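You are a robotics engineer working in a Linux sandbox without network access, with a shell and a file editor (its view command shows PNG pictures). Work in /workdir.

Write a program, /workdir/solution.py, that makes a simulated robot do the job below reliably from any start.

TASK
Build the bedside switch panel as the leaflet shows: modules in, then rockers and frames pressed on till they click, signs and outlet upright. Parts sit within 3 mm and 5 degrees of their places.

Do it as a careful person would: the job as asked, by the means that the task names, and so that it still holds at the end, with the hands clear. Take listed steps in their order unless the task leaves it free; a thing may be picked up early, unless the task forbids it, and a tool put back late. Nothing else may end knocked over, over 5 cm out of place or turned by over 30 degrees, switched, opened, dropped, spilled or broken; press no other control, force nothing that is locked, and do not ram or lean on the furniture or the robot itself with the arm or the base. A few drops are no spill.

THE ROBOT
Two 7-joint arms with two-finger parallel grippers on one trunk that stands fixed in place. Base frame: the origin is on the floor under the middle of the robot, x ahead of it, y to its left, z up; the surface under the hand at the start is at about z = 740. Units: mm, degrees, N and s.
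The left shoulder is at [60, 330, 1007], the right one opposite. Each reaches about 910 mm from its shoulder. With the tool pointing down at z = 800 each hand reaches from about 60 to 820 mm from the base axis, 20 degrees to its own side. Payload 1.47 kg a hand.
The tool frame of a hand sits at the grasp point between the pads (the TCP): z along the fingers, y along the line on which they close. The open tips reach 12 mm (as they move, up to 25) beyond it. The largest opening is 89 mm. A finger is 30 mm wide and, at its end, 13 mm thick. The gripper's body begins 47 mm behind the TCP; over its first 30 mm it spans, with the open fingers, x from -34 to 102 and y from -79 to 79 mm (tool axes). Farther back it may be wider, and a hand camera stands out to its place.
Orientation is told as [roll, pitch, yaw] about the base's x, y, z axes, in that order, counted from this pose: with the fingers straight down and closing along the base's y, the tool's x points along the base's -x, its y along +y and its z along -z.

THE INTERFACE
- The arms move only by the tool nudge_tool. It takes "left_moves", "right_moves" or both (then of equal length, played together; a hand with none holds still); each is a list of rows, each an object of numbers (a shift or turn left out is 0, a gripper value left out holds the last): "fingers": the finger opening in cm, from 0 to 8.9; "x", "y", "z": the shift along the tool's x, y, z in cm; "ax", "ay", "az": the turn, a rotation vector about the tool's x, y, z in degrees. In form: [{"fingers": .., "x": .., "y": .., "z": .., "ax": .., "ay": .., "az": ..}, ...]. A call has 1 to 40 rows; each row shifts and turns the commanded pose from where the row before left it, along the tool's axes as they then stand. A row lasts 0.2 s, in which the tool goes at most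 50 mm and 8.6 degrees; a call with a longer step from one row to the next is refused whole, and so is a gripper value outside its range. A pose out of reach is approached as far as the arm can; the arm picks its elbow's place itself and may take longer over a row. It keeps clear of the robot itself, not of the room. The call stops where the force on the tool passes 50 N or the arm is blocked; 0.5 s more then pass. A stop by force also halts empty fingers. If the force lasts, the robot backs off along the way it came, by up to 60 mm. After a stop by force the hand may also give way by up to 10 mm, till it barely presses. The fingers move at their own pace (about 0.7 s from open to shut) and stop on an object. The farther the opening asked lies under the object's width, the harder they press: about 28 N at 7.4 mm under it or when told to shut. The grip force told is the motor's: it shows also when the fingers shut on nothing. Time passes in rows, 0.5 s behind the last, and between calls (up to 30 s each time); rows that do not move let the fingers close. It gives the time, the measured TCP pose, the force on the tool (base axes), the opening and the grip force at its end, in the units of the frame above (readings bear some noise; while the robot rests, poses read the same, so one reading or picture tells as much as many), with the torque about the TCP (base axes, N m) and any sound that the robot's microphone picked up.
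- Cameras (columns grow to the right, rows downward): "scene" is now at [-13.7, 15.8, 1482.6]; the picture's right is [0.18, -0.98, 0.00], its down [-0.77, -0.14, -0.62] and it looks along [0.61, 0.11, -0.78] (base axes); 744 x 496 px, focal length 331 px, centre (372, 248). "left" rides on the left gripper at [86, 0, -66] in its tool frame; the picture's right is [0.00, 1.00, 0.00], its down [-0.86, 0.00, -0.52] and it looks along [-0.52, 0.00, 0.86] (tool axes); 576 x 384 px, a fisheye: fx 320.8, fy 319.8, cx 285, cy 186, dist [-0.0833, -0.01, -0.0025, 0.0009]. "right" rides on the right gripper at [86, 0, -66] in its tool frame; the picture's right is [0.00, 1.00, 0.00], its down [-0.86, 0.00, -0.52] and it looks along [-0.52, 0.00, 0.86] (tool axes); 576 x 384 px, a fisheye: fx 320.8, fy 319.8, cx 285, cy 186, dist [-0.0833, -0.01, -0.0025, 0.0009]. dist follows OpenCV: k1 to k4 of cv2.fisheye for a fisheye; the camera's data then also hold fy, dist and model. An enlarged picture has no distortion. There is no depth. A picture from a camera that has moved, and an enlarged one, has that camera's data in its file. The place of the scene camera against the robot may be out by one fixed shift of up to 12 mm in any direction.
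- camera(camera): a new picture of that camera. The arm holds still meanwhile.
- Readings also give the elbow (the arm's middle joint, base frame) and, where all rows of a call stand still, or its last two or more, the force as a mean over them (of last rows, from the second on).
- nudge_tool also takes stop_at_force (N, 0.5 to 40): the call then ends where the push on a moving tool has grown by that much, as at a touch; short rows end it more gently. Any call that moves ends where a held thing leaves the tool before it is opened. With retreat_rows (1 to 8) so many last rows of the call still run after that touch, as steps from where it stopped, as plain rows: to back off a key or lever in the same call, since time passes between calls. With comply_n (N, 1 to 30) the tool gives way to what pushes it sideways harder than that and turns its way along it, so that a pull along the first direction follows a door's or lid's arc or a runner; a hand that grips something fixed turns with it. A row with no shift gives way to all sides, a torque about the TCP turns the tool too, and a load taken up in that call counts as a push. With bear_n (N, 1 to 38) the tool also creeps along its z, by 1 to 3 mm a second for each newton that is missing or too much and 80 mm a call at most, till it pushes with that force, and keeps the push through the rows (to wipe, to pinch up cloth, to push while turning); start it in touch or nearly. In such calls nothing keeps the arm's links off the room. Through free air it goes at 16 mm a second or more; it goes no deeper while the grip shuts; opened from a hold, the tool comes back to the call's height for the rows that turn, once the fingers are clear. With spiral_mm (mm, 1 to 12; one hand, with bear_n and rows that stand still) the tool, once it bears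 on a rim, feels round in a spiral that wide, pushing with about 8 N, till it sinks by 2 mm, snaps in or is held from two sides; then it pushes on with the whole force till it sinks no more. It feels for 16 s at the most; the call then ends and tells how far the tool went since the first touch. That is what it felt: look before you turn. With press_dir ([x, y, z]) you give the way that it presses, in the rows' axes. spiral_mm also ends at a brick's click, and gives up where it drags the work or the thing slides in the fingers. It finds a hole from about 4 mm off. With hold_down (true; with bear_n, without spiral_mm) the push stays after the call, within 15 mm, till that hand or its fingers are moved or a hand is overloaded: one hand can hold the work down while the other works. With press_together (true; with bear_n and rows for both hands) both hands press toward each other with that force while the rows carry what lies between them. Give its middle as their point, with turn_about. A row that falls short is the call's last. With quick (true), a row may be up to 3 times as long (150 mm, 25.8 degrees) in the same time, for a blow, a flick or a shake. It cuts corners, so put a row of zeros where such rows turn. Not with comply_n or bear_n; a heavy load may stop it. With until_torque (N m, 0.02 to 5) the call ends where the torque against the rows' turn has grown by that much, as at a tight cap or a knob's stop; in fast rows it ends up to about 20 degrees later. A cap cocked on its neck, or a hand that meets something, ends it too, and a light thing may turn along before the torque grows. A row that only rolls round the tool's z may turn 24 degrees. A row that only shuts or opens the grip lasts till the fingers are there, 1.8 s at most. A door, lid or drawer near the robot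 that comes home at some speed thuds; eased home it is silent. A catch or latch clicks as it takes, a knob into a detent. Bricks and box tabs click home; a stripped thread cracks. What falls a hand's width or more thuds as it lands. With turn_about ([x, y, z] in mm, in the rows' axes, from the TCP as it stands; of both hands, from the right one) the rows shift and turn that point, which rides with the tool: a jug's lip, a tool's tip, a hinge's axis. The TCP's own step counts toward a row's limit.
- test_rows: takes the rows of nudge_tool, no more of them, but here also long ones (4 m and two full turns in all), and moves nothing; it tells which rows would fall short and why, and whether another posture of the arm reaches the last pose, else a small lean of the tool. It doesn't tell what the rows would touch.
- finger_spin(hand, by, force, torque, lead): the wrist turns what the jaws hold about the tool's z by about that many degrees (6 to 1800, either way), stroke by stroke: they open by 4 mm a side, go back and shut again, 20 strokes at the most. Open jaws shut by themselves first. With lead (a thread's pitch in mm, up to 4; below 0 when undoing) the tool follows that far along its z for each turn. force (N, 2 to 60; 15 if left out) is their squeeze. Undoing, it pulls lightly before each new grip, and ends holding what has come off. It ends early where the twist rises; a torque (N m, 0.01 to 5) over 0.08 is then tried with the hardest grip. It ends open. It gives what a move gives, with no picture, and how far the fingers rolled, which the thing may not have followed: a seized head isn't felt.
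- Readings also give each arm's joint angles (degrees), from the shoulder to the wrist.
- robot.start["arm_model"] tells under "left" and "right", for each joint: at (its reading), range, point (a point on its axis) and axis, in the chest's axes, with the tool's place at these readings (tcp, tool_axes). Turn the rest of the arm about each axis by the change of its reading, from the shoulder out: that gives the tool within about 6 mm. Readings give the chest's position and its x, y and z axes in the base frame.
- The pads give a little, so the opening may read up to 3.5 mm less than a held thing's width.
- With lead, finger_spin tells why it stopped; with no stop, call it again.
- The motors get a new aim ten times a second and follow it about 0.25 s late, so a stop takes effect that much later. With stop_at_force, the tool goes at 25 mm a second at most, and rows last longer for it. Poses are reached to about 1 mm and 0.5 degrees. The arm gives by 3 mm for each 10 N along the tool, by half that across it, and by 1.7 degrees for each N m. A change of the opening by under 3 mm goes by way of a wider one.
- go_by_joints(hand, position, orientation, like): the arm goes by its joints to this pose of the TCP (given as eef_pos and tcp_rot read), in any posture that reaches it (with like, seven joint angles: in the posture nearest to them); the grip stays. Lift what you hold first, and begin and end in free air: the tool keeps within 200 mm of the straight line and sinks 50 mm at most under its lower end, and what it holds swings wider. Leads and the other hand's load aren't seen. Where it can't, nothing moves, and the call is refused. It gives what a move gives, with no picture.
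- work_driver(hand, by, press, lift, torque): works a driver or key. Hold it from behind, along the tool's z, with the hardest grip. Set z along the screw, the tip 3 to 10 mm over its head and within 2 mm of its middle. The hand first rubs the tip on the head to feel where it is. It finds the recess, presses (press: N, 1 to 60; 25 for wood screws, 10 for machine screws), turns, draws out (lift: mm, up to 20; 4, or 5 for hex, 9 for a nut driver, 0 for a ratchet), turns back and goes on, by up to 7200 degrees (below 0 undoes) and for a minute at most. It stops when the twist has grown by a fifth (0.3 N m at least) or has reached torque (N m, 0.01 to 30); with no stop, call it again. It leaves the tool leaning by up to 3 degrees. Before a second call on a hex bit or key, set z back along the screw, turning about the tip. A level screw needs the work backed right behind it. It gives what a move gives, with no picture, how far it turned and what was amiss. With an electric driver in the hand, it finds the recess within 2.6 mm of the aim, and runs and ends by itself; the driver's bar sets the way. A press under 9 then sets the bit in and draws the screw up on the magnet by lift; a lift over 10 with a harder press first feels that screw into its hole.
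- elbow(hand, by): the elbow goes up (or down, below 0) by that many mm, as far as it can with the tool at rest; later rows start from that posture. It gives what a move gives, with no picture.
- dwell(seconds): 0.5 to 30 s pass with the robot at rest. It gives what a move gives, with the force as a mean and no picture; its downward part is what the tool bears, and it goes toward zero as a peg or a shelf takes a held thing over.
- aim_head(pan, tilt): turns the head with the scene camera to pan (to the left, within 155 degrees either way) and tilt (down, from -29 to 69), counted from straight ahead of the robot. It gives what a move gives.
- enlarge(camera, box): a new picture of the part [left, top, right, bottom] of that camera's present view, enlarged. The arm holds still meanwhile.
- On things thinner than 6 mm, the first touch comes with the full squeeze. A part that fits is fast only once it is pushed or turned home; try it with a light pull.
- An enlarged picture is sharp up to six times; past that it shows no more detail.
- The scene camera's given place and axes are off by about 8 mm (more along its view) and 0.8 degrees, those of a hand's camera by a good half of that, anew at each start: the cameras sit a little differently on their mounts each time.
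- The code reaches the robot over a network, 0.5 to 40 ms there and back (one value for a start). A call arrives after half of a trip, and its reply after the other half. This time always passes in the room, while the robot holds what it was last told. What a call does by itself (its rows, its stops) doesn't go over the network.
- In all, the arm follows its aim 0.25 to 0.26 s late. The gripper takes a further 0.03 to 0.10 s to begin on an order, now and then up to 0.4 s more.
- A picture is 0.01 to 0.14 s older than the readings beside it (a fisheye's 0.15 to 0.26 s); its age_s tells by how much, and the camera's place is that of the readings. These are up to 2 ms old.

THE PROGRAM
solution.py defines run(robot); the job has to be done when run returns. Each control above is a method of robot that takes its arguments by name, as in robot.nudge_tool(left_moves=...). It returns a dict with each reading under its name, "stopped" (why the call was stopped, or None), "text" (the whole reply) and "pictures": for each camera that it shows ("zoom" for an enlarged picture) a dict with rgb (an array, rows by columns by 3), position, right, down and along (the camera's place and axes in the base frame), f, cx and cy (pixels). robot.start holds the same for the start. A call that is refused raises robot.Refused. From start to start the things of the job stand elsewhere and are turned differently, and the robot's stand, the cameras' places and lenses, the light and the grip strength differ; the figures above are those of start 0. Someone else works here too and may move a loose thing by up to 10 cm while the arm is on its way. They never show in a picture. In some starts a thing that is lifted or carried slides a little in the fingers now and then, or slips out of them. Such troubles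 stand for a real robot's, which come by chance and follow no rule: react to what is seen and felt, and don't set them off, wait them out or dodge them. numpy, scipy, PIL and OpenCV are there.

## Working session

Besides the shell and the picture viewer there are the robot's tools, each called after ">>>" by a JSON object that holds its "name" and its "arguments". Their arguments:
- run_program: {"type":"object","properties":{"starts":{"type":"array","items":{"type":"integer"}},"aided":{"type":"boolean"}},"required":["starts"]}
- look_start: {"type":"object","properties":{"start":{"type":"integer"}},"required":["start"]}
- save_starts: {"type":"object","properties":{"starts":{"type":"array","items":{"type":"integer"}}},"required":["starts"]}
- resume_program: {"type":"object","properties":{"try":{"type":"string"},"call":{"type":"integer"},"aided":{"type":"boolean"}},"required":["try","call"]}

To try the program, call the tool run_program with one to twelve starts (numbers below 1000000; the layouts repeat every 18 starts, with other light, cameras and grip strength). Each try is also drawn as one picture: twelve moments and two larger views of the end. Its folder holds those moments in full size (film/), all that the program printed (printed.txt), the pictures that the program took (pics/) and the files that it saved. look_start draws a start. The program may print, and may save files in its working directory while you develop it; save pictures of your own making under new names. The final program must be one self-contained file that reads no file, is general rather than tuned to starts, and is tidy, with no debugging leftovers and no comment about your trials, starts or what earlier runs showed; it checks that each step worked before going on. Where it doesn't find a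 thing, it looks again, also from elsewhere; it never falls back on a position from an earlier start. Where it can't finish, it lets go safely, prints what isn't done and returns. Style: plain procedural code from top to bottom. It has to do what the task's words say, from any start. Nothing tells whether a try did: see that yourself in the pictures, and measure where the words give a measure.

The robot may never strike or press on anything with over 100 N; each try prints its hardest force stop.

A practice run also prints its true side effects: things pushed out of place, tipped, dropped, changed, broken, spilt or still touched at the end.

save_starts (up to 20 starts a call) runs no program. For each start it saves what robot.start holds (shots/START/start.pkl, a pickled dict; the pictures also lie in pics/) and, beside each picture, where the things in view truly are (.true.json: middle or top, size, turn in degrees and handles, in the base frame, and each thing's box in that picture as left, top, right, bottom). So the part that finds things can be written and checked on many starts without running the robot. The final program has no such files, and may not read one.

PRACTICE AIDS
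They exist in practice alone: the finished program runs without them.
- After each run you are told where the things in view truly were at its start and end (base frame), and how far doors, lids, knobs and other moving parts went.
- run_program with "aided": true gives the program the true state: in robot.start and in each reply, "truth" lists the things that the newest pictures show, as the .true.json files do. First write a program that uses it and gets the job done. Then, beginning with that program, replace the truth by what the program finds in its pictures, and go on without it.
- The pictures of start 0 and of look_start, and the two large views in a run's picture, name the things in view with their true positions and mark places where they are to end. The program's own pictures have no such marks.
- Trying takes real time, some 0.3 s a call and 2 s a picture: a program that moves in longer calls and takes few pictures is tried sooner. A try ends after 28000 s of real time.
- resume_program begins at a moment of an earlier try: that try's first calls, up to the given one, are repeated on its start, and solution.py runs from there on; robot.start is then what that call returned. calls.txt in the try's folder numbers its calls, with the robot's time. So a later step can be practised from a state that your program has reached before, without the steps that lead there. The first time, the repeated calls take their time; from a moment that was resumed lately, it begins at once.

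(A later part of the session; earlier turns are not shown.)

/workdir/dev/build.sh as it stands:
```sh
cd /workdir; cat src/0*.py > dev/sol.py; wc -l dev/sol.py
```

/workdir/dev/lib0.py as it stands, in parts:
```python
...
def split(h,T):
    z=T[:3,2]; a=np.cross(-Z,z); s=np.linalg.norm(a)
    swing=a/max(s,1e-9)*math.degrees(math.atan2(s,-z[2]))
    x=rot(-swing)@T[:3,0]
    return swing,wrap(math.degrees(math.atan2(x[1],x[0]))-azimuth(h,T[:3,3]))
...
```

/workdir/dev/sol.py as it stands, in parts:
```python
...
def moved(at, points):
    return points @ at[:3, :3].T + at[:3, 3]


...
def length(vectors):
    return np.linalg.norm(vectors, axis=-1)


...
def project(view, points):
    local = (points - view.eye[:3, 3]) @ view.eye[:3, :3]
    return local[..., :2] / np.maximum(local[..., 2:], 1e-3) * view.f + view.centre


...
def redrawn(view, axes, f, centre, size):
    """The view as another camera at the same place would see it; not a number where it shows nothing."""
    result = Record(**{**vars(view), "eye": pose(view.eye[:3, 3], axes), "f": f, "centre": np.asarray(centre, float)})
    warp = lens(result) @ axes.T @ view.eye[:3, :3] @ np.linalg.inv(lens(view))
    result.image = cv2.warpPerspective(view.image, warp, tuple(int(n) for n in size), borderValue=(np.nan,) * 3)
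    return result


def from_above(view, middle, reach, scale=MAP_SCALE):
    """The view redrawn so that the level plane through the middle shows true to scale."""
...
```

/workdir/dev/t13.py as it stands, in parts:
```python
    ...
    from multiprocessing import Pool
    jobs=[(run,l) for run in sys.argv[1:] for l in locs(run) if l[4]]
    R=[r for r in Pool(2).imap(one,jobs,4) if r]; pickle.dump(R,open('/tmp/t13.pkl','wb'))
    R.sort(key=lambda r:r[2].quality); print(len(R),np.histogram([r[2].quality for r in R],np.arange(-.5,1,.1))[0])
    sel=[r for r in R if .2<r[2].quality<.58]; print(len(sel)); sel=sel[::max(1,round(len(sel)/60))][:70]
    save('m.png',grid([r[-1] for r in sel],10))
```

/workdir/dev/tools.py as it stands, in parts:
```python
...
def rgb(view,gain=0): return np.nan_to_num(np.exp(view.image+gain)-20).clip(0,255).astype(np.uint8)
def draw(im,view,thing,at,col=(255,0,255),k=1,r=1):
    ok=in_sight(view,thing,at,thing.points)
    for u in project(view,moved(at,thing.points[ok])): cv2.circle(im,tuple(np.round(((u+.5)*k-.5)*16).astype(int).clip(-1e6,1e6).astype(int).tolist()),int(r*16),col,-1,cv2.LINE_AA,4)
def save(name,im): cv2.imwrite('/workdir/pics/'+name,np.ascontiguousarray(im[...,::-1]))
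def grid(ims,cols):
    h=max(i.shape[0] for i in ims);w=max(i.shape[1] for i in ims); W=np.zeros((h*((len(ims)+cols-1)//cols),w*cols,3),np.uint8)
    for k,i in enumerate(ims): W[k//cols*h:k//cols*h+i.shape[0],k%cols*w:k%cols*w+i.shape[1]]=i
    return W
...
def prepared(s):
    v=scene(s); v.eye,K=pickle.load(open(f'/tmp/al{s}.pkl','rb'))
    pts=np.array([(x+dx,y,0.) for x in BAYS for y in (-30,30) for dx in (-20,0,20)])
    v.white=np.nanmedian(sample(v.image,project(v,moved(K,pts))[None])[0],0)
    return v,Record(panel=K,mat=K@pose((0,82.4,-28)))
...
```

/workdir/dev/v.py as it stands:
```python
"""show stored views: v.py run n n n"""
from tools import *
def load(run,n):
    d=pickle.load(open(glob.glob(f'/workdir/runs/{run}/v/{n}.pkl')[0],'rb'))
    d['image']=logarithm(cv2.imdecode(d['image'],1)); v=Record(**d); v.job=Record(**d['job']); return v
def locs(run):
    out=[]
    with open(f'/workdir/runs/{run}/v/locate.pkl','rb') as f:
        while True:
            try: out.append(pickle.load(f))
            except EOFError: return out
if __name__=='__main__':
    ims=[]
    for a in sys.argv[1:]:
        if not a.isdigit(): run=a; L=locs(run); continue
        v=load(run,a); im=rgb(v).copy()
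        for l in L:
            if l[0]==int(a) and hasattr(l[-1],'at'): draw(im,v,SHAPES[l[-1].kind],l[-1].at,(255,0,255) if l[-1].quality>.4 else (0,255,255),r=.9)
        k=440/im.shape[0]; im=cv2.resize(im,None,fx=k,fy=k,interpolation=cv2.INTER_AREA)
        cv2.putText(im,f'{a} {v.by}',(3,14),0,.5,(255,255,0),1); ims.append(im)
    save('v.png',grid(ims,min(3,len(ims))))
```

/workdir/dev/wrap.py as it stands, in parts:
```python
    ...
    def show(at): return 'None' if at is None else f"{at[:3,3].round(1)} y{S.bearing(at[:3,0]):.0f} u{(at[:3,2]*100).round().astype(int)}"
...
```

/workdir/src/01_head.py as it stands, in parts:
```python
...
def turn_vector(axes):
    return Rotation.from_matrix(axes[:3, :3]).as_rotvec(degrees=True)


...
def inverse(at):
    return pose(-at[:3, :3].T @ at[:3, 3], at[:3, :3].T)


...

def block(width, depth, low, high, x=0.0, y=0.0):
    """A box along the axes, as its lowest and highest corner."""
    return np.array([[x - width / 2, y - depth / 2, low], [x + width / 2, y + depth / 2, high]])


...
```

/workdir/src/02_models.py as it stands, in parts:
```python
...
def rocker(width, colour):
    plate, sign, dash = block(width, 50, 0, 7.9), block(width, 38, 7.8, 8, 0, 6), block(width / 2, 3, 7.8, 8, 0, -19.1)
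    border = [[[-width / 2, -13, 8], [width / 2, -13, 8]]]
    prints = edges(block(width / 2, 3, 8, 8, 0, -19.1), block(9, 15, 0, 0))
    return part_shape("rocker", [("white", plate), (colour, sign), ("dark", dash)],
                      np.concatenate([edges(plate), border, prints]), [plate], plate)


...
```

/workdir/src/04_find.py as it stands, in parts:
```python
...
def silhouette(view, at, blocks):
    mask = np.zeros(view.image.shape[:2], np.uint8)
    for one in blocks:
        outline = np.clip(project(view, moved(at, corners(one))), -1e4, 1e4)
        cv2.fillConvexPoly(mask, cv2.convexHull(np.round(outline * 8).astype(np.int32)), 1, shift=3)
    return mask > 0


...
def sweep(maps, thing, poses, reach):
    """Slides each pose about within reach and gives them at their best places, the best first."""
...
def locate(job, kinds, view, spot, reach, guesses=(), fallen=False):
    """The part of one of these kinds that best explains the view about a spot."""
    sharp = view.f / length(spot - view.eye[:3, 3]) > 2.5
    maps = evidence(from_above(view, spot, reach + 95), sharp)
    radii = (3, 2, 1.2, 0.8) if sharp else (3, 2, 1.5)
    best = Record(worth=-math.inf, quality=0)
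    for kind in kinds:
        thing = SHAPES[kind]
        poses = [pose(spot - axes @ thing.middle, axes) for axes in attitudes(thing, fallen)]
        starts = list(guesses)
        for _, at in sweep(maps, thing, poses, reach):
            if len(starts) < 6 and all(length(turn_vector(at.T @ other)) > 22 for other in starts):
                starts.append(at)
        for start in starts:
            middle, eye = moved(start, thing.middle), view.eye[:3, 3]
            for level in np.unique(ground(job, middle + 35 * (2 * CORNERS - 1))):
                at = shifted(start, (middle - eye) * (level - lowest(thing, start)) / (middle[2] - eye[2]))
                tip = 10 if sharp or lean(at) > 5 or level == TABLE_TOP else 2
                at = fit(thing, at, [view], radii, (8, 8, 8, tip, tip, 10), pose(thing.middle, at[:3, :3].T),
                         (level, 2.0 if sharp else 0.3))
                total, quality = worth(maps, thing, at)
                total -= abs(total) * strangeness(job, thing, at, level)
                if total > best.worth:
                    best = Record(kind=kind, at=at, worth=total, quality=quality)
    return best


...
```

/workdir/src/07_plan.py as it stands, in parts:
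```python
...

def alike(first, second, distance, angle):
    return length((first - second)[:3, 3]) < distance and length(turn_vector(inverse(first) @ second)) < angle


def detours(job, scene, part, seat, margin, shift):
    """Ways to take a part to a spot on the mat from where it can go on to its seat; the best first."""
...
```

View /workdir/pics/m.png

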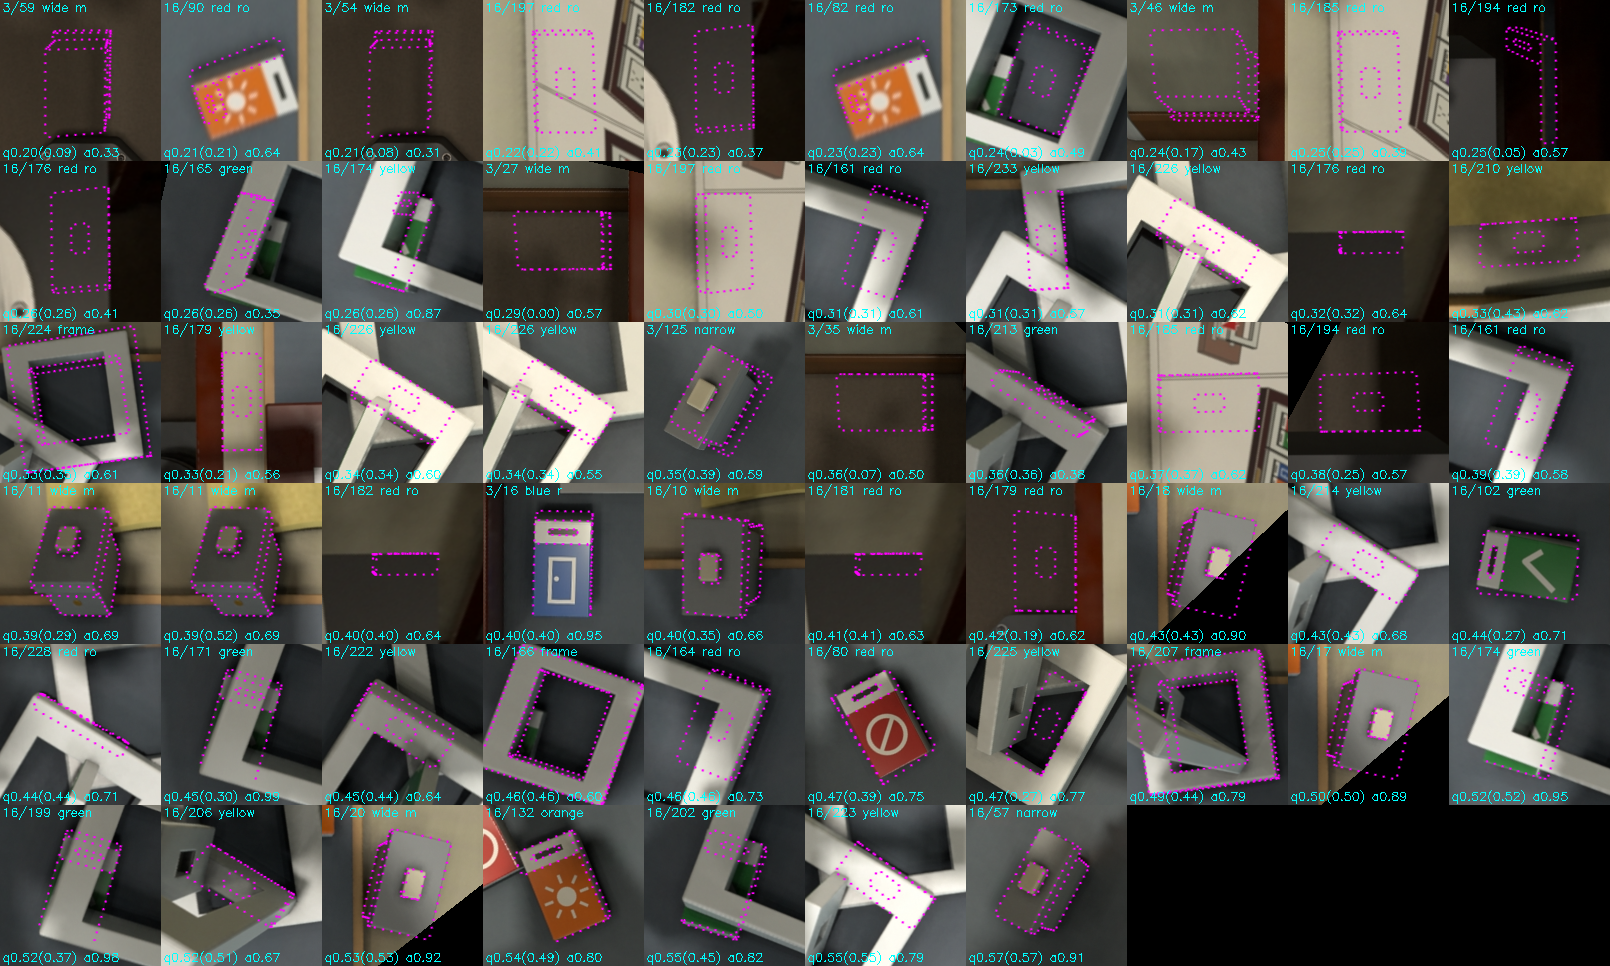

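```bash
cd /workdir; sed -n '1015,1025p' runs/015_start16/log.txt | cut -c1-190 | sed 's/  */ /g'; cat > dev/t14.py <<'E'
from v import *
R=pickle.load(open('/tmp/t13.pkl','rb')); ims=[]
for key in sys.argv[1:]:
    s,n=key.split('/'); run,n,r,old,ag,_=[x for x in R if x[0].endswith('start'+s) and x[1]==int(n)][-1]
    v=load(run,n); c=project(v,moved(r.at,SHAPES[r.kind].middle)); a=redrawn(v,v.eye[:3,:3],v.f*1.6,(v.centre-c)*1.6+200,(400,400)); im=rgb(a,.3).copy(); draw(im,a,SHAPES[r.kind],r.at,r=.9); ims.append(im)
    print(key,r.kind,show(r.at),length(r.at[:3,3]-v.eye[:3,3]).round(),v.f)
save('m.png',grid(ims,3))
E
cd dev; python t14.py 16/80 16/102 16/132 16/10 16/11 3/125
```

```text
1601.5 c1122 NOTE make room red rocker
1601.5 c1122 plan frame left w86/89 roll-65 tilt0 -> roll0 tilt0 [581.3 183.2 750. ] y74 u[ 0 0 100] 1.2s
1615.1 c1126 locate v 158 frame 1 reach 14 -> frame [345.7 267.3 749.2] y12 u[ -1 0 100] q0.72 0.8s
1615.1 c1126 inspect True frame [345.7 267.3 749.2] y12 u[ -1 0 100] moved [ 0.4 -0. -1.2]
1615.1 c1126 plan frame left w12/22 roll-68 tilt0 -> roll-4 tilt-0 [581.3 183.2 750. ] y74 u[ 0 0 100] 3.7s
1623.4 c1129 lower left -0.3 xy [0.9 0.7]
1624.3 c1130 take True off [ 0.8 0.8 -0.3] op 11.9
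1627.6 c1131 nudge_tool ['stopped in row 11 (left hand): the held thing left the tool'] F [-0.1, -0.3, -0.5] op 4.2
1627.6 c1131 NOTE stopped in row 11 (left hand): the held thing left the tool
1627.6 c1131 NOTE DROP frame [593.4 218.5 750. ] y0 u[ 0 0 100]
1627.6 c1131 put down frame [593.4 218.5 750. ] y0 u[ 0 0 100]
16/80 red rocker [ 503.3 -105.6  757.3] yaw -149.0 up [0.43 0.31 0.85] 193.0 517.4
16/102 green rocker [568.7 223.3 763.1] yaw -98.5 up [0.2  0.81 0.56] 186.0 520.7
16/132 orange rocker [ 549.  -129.4  751.7] yaw -157.3 up [ 0.09 -0.04  1.  ] 198.0 517.4
16/10 wide module [386.8 379.8 754.4] yaw 173.2 up [-0.04 -0.21  0.98] 210.0 509.2
16/11 wide module [385.4 386.8 746.1] yaw -1.6 up [0.02 0.34 0.94] 227.0 517.4
3/125 narrow module [569.9  51.6 784.2] yaw 151.0 up [ 0.27 -0.15 -0.95] 184.0 524.9
```

View /workdir/pics/m.png

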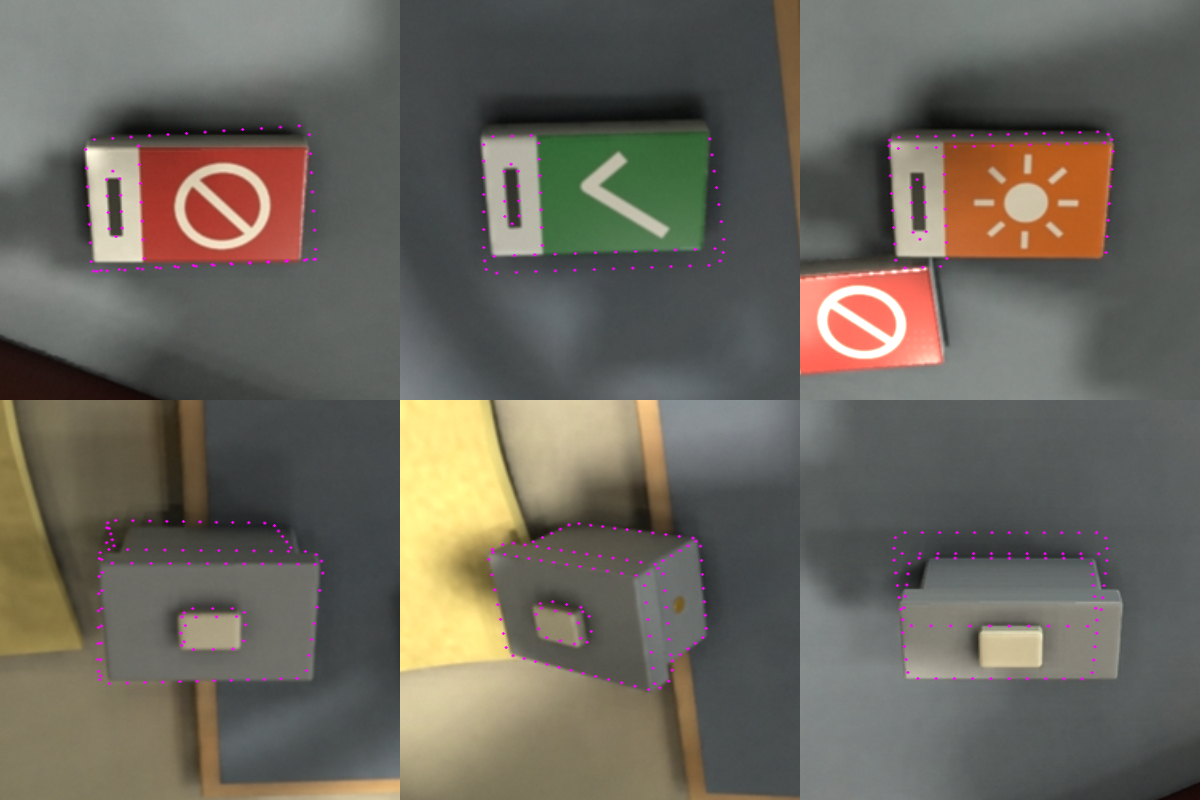

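```bash
cd /workdir/dev; cat > t15.py <<'E'
from v import *
ims=[]
for key in sys.argv[1:]:
    s,n=key.split('/'); run=glob.glob(f'/workdir/runs/*_start{s}/v/{n}.pkl'); run=sorted(run)[-1].split('/')[3]; v=load(run,n)
    L=[l for l in locs(run) if l[0]==int(n)]
    im=rgb(v).copy()
    for l in L:
        print(key,l[1][0],l[3],l[2],[show(g) for g in l[4]],'->',show(l[-1].at),round(l[-1].quality,2))
    l=L[-1]
    for at,b in l[6]: im[silhouette(v,at,b)]//=2
    draw(im,v,SHAPES[l[1][0]],l[4][0],(0,255,255)); ims.append(cv2.resize(im,(440,440)))
save('m.png',grid(ims,3))
E
python t15.py 16/80 16/102 3/125; sed -n '438,448p' ../runs/015_start16/log.txt | cut -c1-150| sed 's/  */ /g'
```

```text
16/80 red rocker 14 [ 499.74 -105.5   753.95] ['[ 499.7 -105.5  750. ] yaw -152.2 up [ 0. -0.  1.]'] -> [ 503.3 -105.6  757.3] yaw -149.0 up [0.43 0.31 0.85] 0.39
16/80 red rocker 14 [ 499.74 -105.5   753.95] ['[ 499.7 -105.5  750. ] yaw -152.2 up [ 0. -0.  1.]'] -> [ 503.3 -105.6  757.3] yaw -149.0 up [0.43 0.31 0.85] 0.39
16/80 red rocker 80 [ 499.74 -105.5   753.95] ['[ 499.7 -105.5  750. ] yaw -152.2 up [ 0. -0.  1.]'] -> [ 499.5 -106.6  750. ] yaw -152.2 up [-0.05 -0.01  1.  ] 0.27
16/102 green rocker 14 [568.72 218.71 756.2 ] ['[568.9 218.7 752.3] yaw -101.8 up [-0.04  0.    1.  ]'] -> [569.5 226.2 755.7] yaw -91.3 up [0.01 0.38 0.93] 0.27
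16/102 green rocker 14 [568.72 218.71 756.2 ] ['[568.9 218.7 752.3] yaw -101.8 up [-0.04  0.    1.  ]'] -> [568.6 223.1 762.7] yaw -98.6 up [0.2  0.81 0.56] 0.43
3/125 narrow module 14 [560.42  54.13 767.  ] ['[560.4  54.1 750. ] yaw 151.1 up [-0.  0.  1.]'] -> [541.2  63.5 758.5] yaw -31.3 up [ 0.85 -0.45  0.28] 0.05
3/125 narrow module 14 [560.42  54.13 767.  ] ['[560.4  54.1 750. ] yaw 151.1 up [-0.  0.  1.]'] -> [572.9  50.1 784.7] yaw -28.4 up [-0.32  0.14 -0.94] 0.36
3/125 narrow module 80 [560.42  54.13 767.  ] ['[560.4  54.1 750. ] yaw 151.1 up [-0.  0.  1.]'] -> [570.2  45.1 784.8] yaw -29.6 up [-0.28  0.21 -0.94] 0.39
 671.7 c466 NOTE line_up refused red rocker
 677.2 c468 lower left -0.7 xy [ 1. -0.5]
 678.9 c469 nudge_tool ['stopped in row 6 (right hand): TOUCH'] F [-0.7, -0.1, 1.3] op 50.4
 678.9 c469 lower left 5.6 xy [1. 0.]
 681.0 c471 put down red rocker [ 499.7 -105.5 750. ] y-152 u[ 0 0 100]
 681.0 c471 plan red rocker right w50/62 roll1 tilt0 -> roll35 tilt0 SEAT 0.1s
 683.9 c475 locate v 80 red rocker 1 reach 14 -> red rocker [ 503.3 -105.6 757.3] y-149 u[43 31 85] q0.39 0.5s
 683.9 c475 locate v 80 red rocker 6 reach 14 -> red rocker [ 503.3 -105.6 757.3] y-149 u[43 31 85] q0.39 4.4s
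 683.9 c475 locate v 80 red rocker 1 reach 80 -> red rocker [ 499.5 -106.6 750. ] y-152 u[ -5 -1 100] q0.27 3.1s
 683.9 c475 inspect False red rocker [ 499.7 -105.5 750. ] y-152 u[ 0 0 100] moved [0. 0. 0.]
 683.9 c475 NOTE gone red rocker v 80
```

View /workdir/pics/m.png

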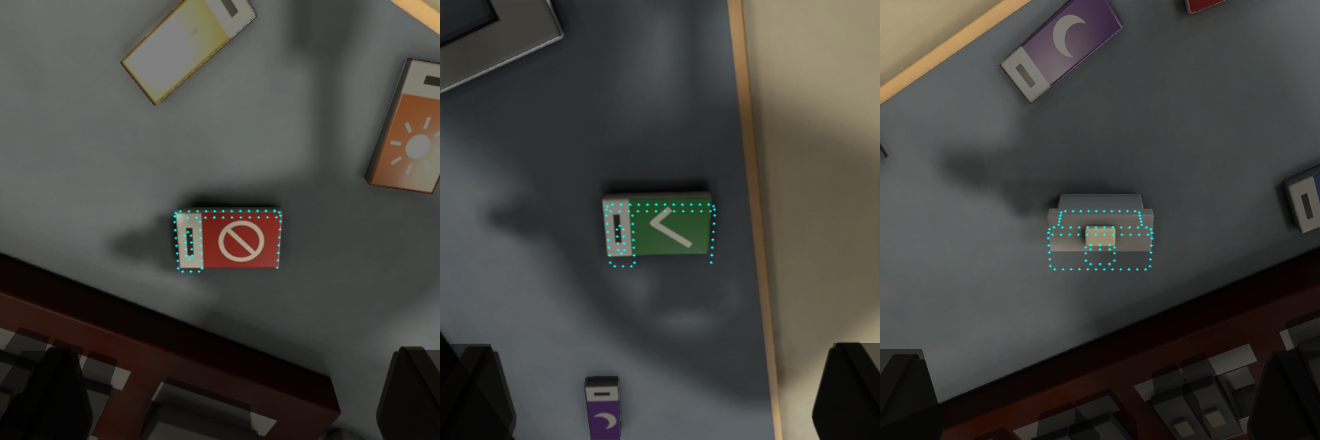

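```bash
cd /workdir; python - <<'E'
p='src/02_models.py'; s=open(p).read()
s=s.replace('''    plate, sign, dash = block(width, 50, 0, 7.9), block(width, 38, 7.8, 8, 0, 6), block(width / 2, 3, 7.8, 8, 0, -19.1)''','''    plate, sign, dash = block(width, 50, 0, 8), block(width, 38, 7.8, 8, 0, 6), block(width / 2, 3, 7.8, 8, 0, -19.1)''')
s=s.replace('''[("white", plate), (colour, sign)''','''[("white", block(width, 50, 0, 7.9)), (colour, sign)''')
open(p,'w').write(s)
p='src/07_plan.py'; s=open(p).read()
t='''def alike(first, second, distance, angle):
    return length((first - second)[:3, 3]) < distance and length(turn_vector(inverse(first) @ second)) < angle


'''
s=s.replace(t,''); open(p,'w').write(s)
p='src/01_head.py'; s=open(p).read()
s=s.replace('def block(',t+'def block(',1); open(p,'w').write(s)
p='src/04_find.py'; s=open(p).read()
s=s.replace('''        starts = list(guesses)
        for _, at in sweep(maps, thing, poses, reach):
            if len(starts) < 6 and all(length(turn_vector(at.T @ other)) > 22 for other in starts):
                starts.append(at)
        for start in starts:''','''        starts = []
        for _, at in sweep(maps, thing, poses, reach)[:60]:
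            if len(starts) < 5 + 2 * sharp and not any(alike(at, other, 30, 18) for other in starts):
                starts.append(at)
        for start in [*guesses, *starts]:''')
s=s.replace("radii = (3, 2, 1.2, 0.8) if sharp","radii = (4, 3, 2, 1.2, 0.8) if sharp")
open(p,'w').write(s)
p='dev/t13.py'; s=open(p).read()
s=s.replace("if l[4]]","if l[4]]\n    seen=set(); jobs=[j for j in jobs if (k:=(j[0],j[1][1][0],j[1][3],j[1][5],*(j[1][2]//15))) not in seen and not seen.add(k)]")
s=s.replace("if .2<r[2].quality<.58","if .3<r[2].quality<.7")
open(p,'w').write(s)
E
sh dev/build.sh; cd dev; time python t13.py 015_start3 015_start16
```

```text
1611 dev/sol.py
181 [ 1  1  1  1  6 10 13 17 17 27 11 23 36 16]
78
real	3m46.549s
user	7m13.328s
sys	0m7.612s
```

View /workdir/pics/m.png

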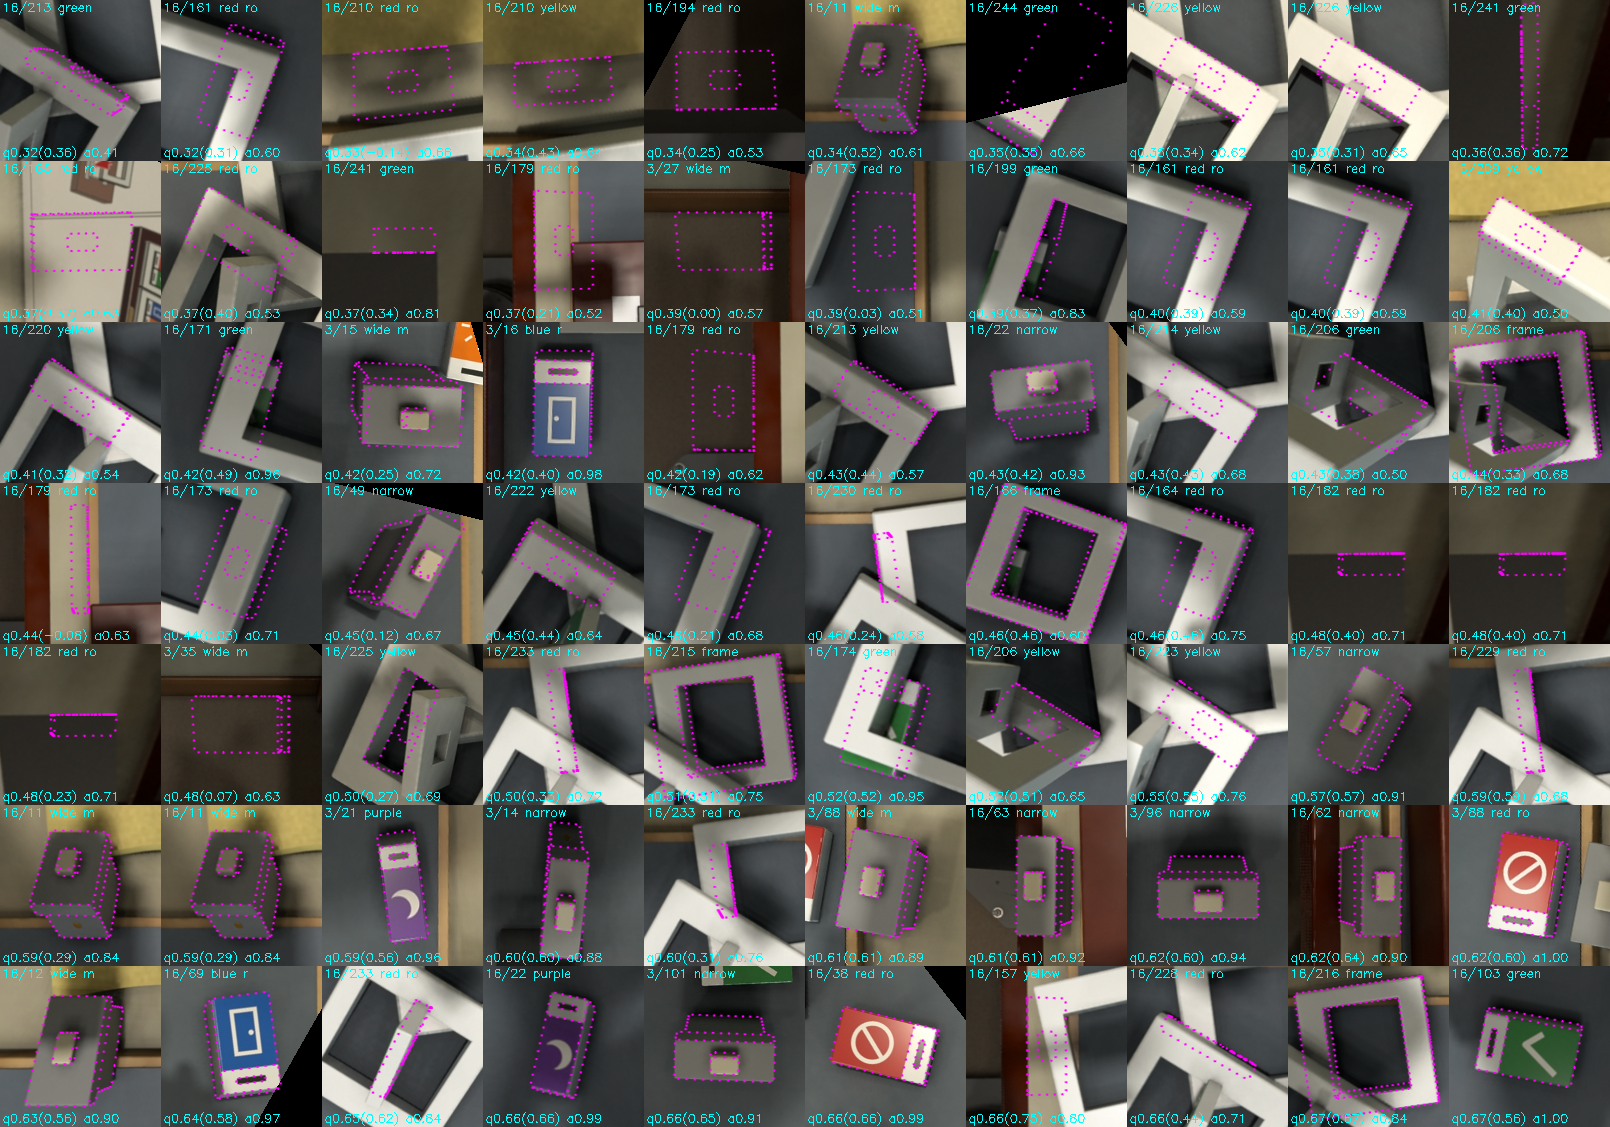

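```bash
cd /workdir/dev; cat > t16.py <<'E'
from tools import *
ims=[]
for s in (0,3,5,7,9,11,14,16,30):
    v,job=prepared(s); a=from_above(v,job.mat[:3,3]+[100,150,-10],(400,720),.36); im=rgb(a).copy()
    for x0,x1,y0,y1,col in ((-389,389,-158,158,(0,255,0)),(-700,420,-190,450,(255,0,255))):
        cv2.polylines(im,[project(a,moved(job.mat,np.array([[x0,y0,-10],[x1,y0,-10],[x1,y1,-10],[x0,y1,-10]]))).round().astype(np.int32)],True,col,1)
    ims.append(np.rot90(im))
save('m.png',grid(ims,3))
E
python t16.py
```

```text
(no output)
```

View /workdir/pics/m.png

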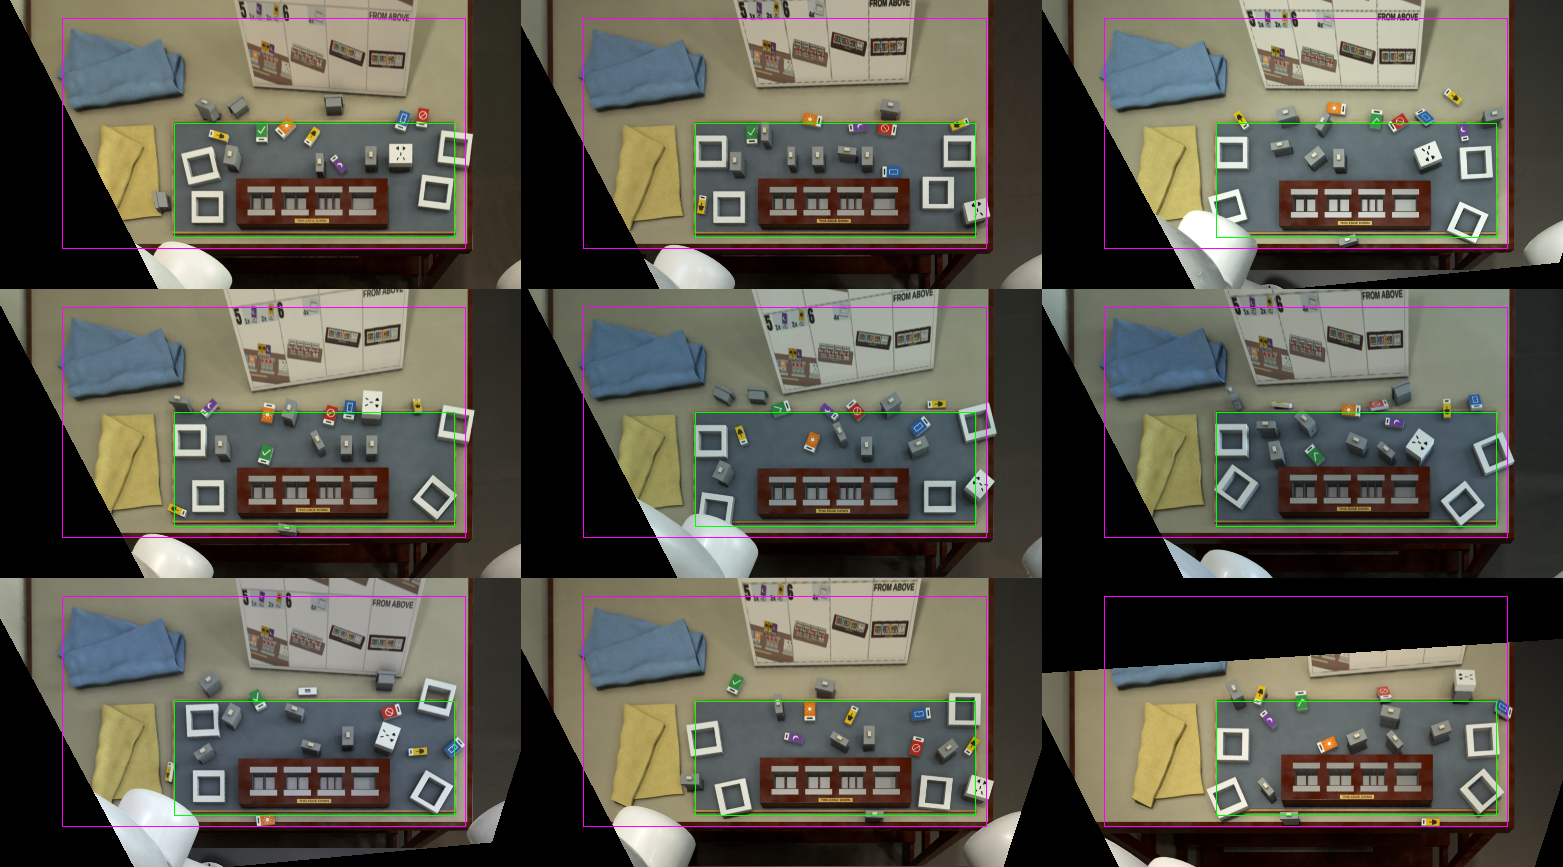

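```bash
cd /workdir/dev; cat > t17.py <<'E'
from v import *
ims=[]
for run in sys.argv[1:]:
    v=load(run,1); job=load(run,12).job; a=from_above(v,np.array([450,60,750.]),(330,680),.55); ims.append(np.rot90(rgb(a)))
save('m.png',grid(ims,2))
E
python t17.py 015_start3 015_start16
```

```text
(no output)
```

View /workdir/pics/m.png

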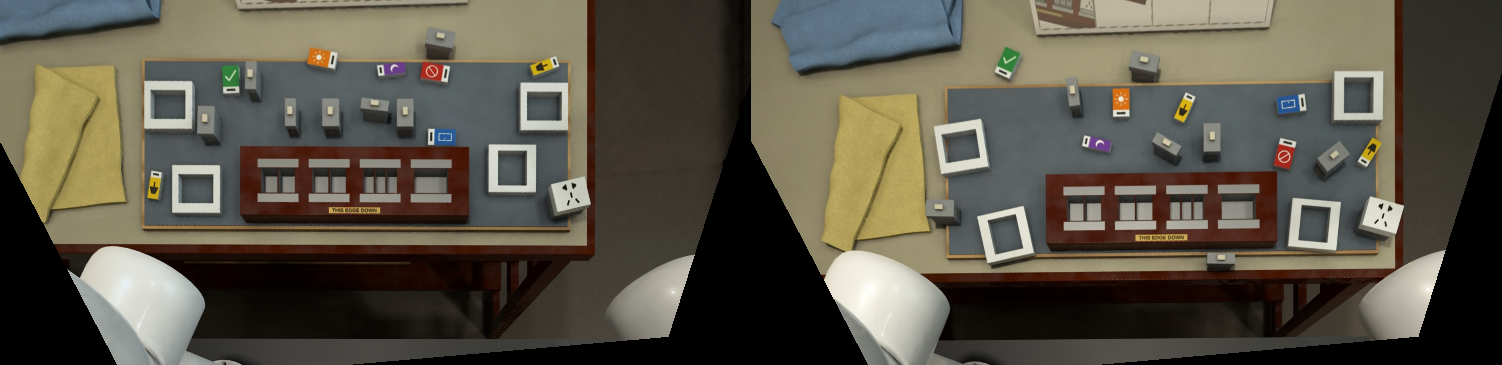

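```bash
cd /workdir; grep -h -i "posture\|fall short" runs/0*/printed.txt | cut -c1-420 | awk '!s[substr($0,1,25)]++' | head -8; grep -h -o "the arm would me[^;]*" runs/015_start16/log.txt | sort | uniq -c; grep -B2 "the arm would me" runs/015_start16/log.txt | grep plan | head -3 | cut -c1-150;  grep -A4 "the arm would me" runs/015_start16/log.txt | grep locate | head -3 | cut -c1-150
```

```text
{'stopped': None, 'text': 'left hand would fall short: row 1 (row 1: the arm is stretched; short by 488.0 mm and 0.0 degrees; no clear posture reaches the last pose from here)', 'left hand would fall short': 'row 1 (row 1: the arm is stretched; short by 488.0 mm and 0.0 degrees; no clear posture reaches the last pose from here)', 'pictures': {}}
     10 the arm would mee
     12 the arm would meet the other arm
      2 the arm would meet the robot's body
1838.5 c1227  plan red rocker right w50/60  roll69 tilt14 -> roll16 tilt56 [ 577.5 -240.   750. ] y37 u[  0   0 100] 0.6s
1923.4 c1266  plan red rocker right w50/60  roll69 tilt14 -> roll16 tilt56 [ 577.5 -240.   750. ] y37 u[  0   0 100] 0.5s
1947.8 c1272  plan red rocker right w30/40  roll6 tilt28 -> roll-31 tilt35 [489.1   1.3 750. ] y-83 u[  0   0 100] 0.5s
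1864.0 c1233   locate v 176 red rocker 1 reach 14 -> red rocker [152.8 454.  755.4] y-24 u[ 94 -34  -7] q-0.03 0.5s
1864.0 c1233   locate v 176 red rocker 5 reach 14 -> red rocker [138.5 435.9 759.6] y-0 u[-1 78 63] q0.32 2.9s
1864.0 c1233   locate v 176 red rocker 1 reach 80 -> red rocker [144.9 364.2 750.9] y-179 u[ 20   1 -98] q0.26 2.6s
```

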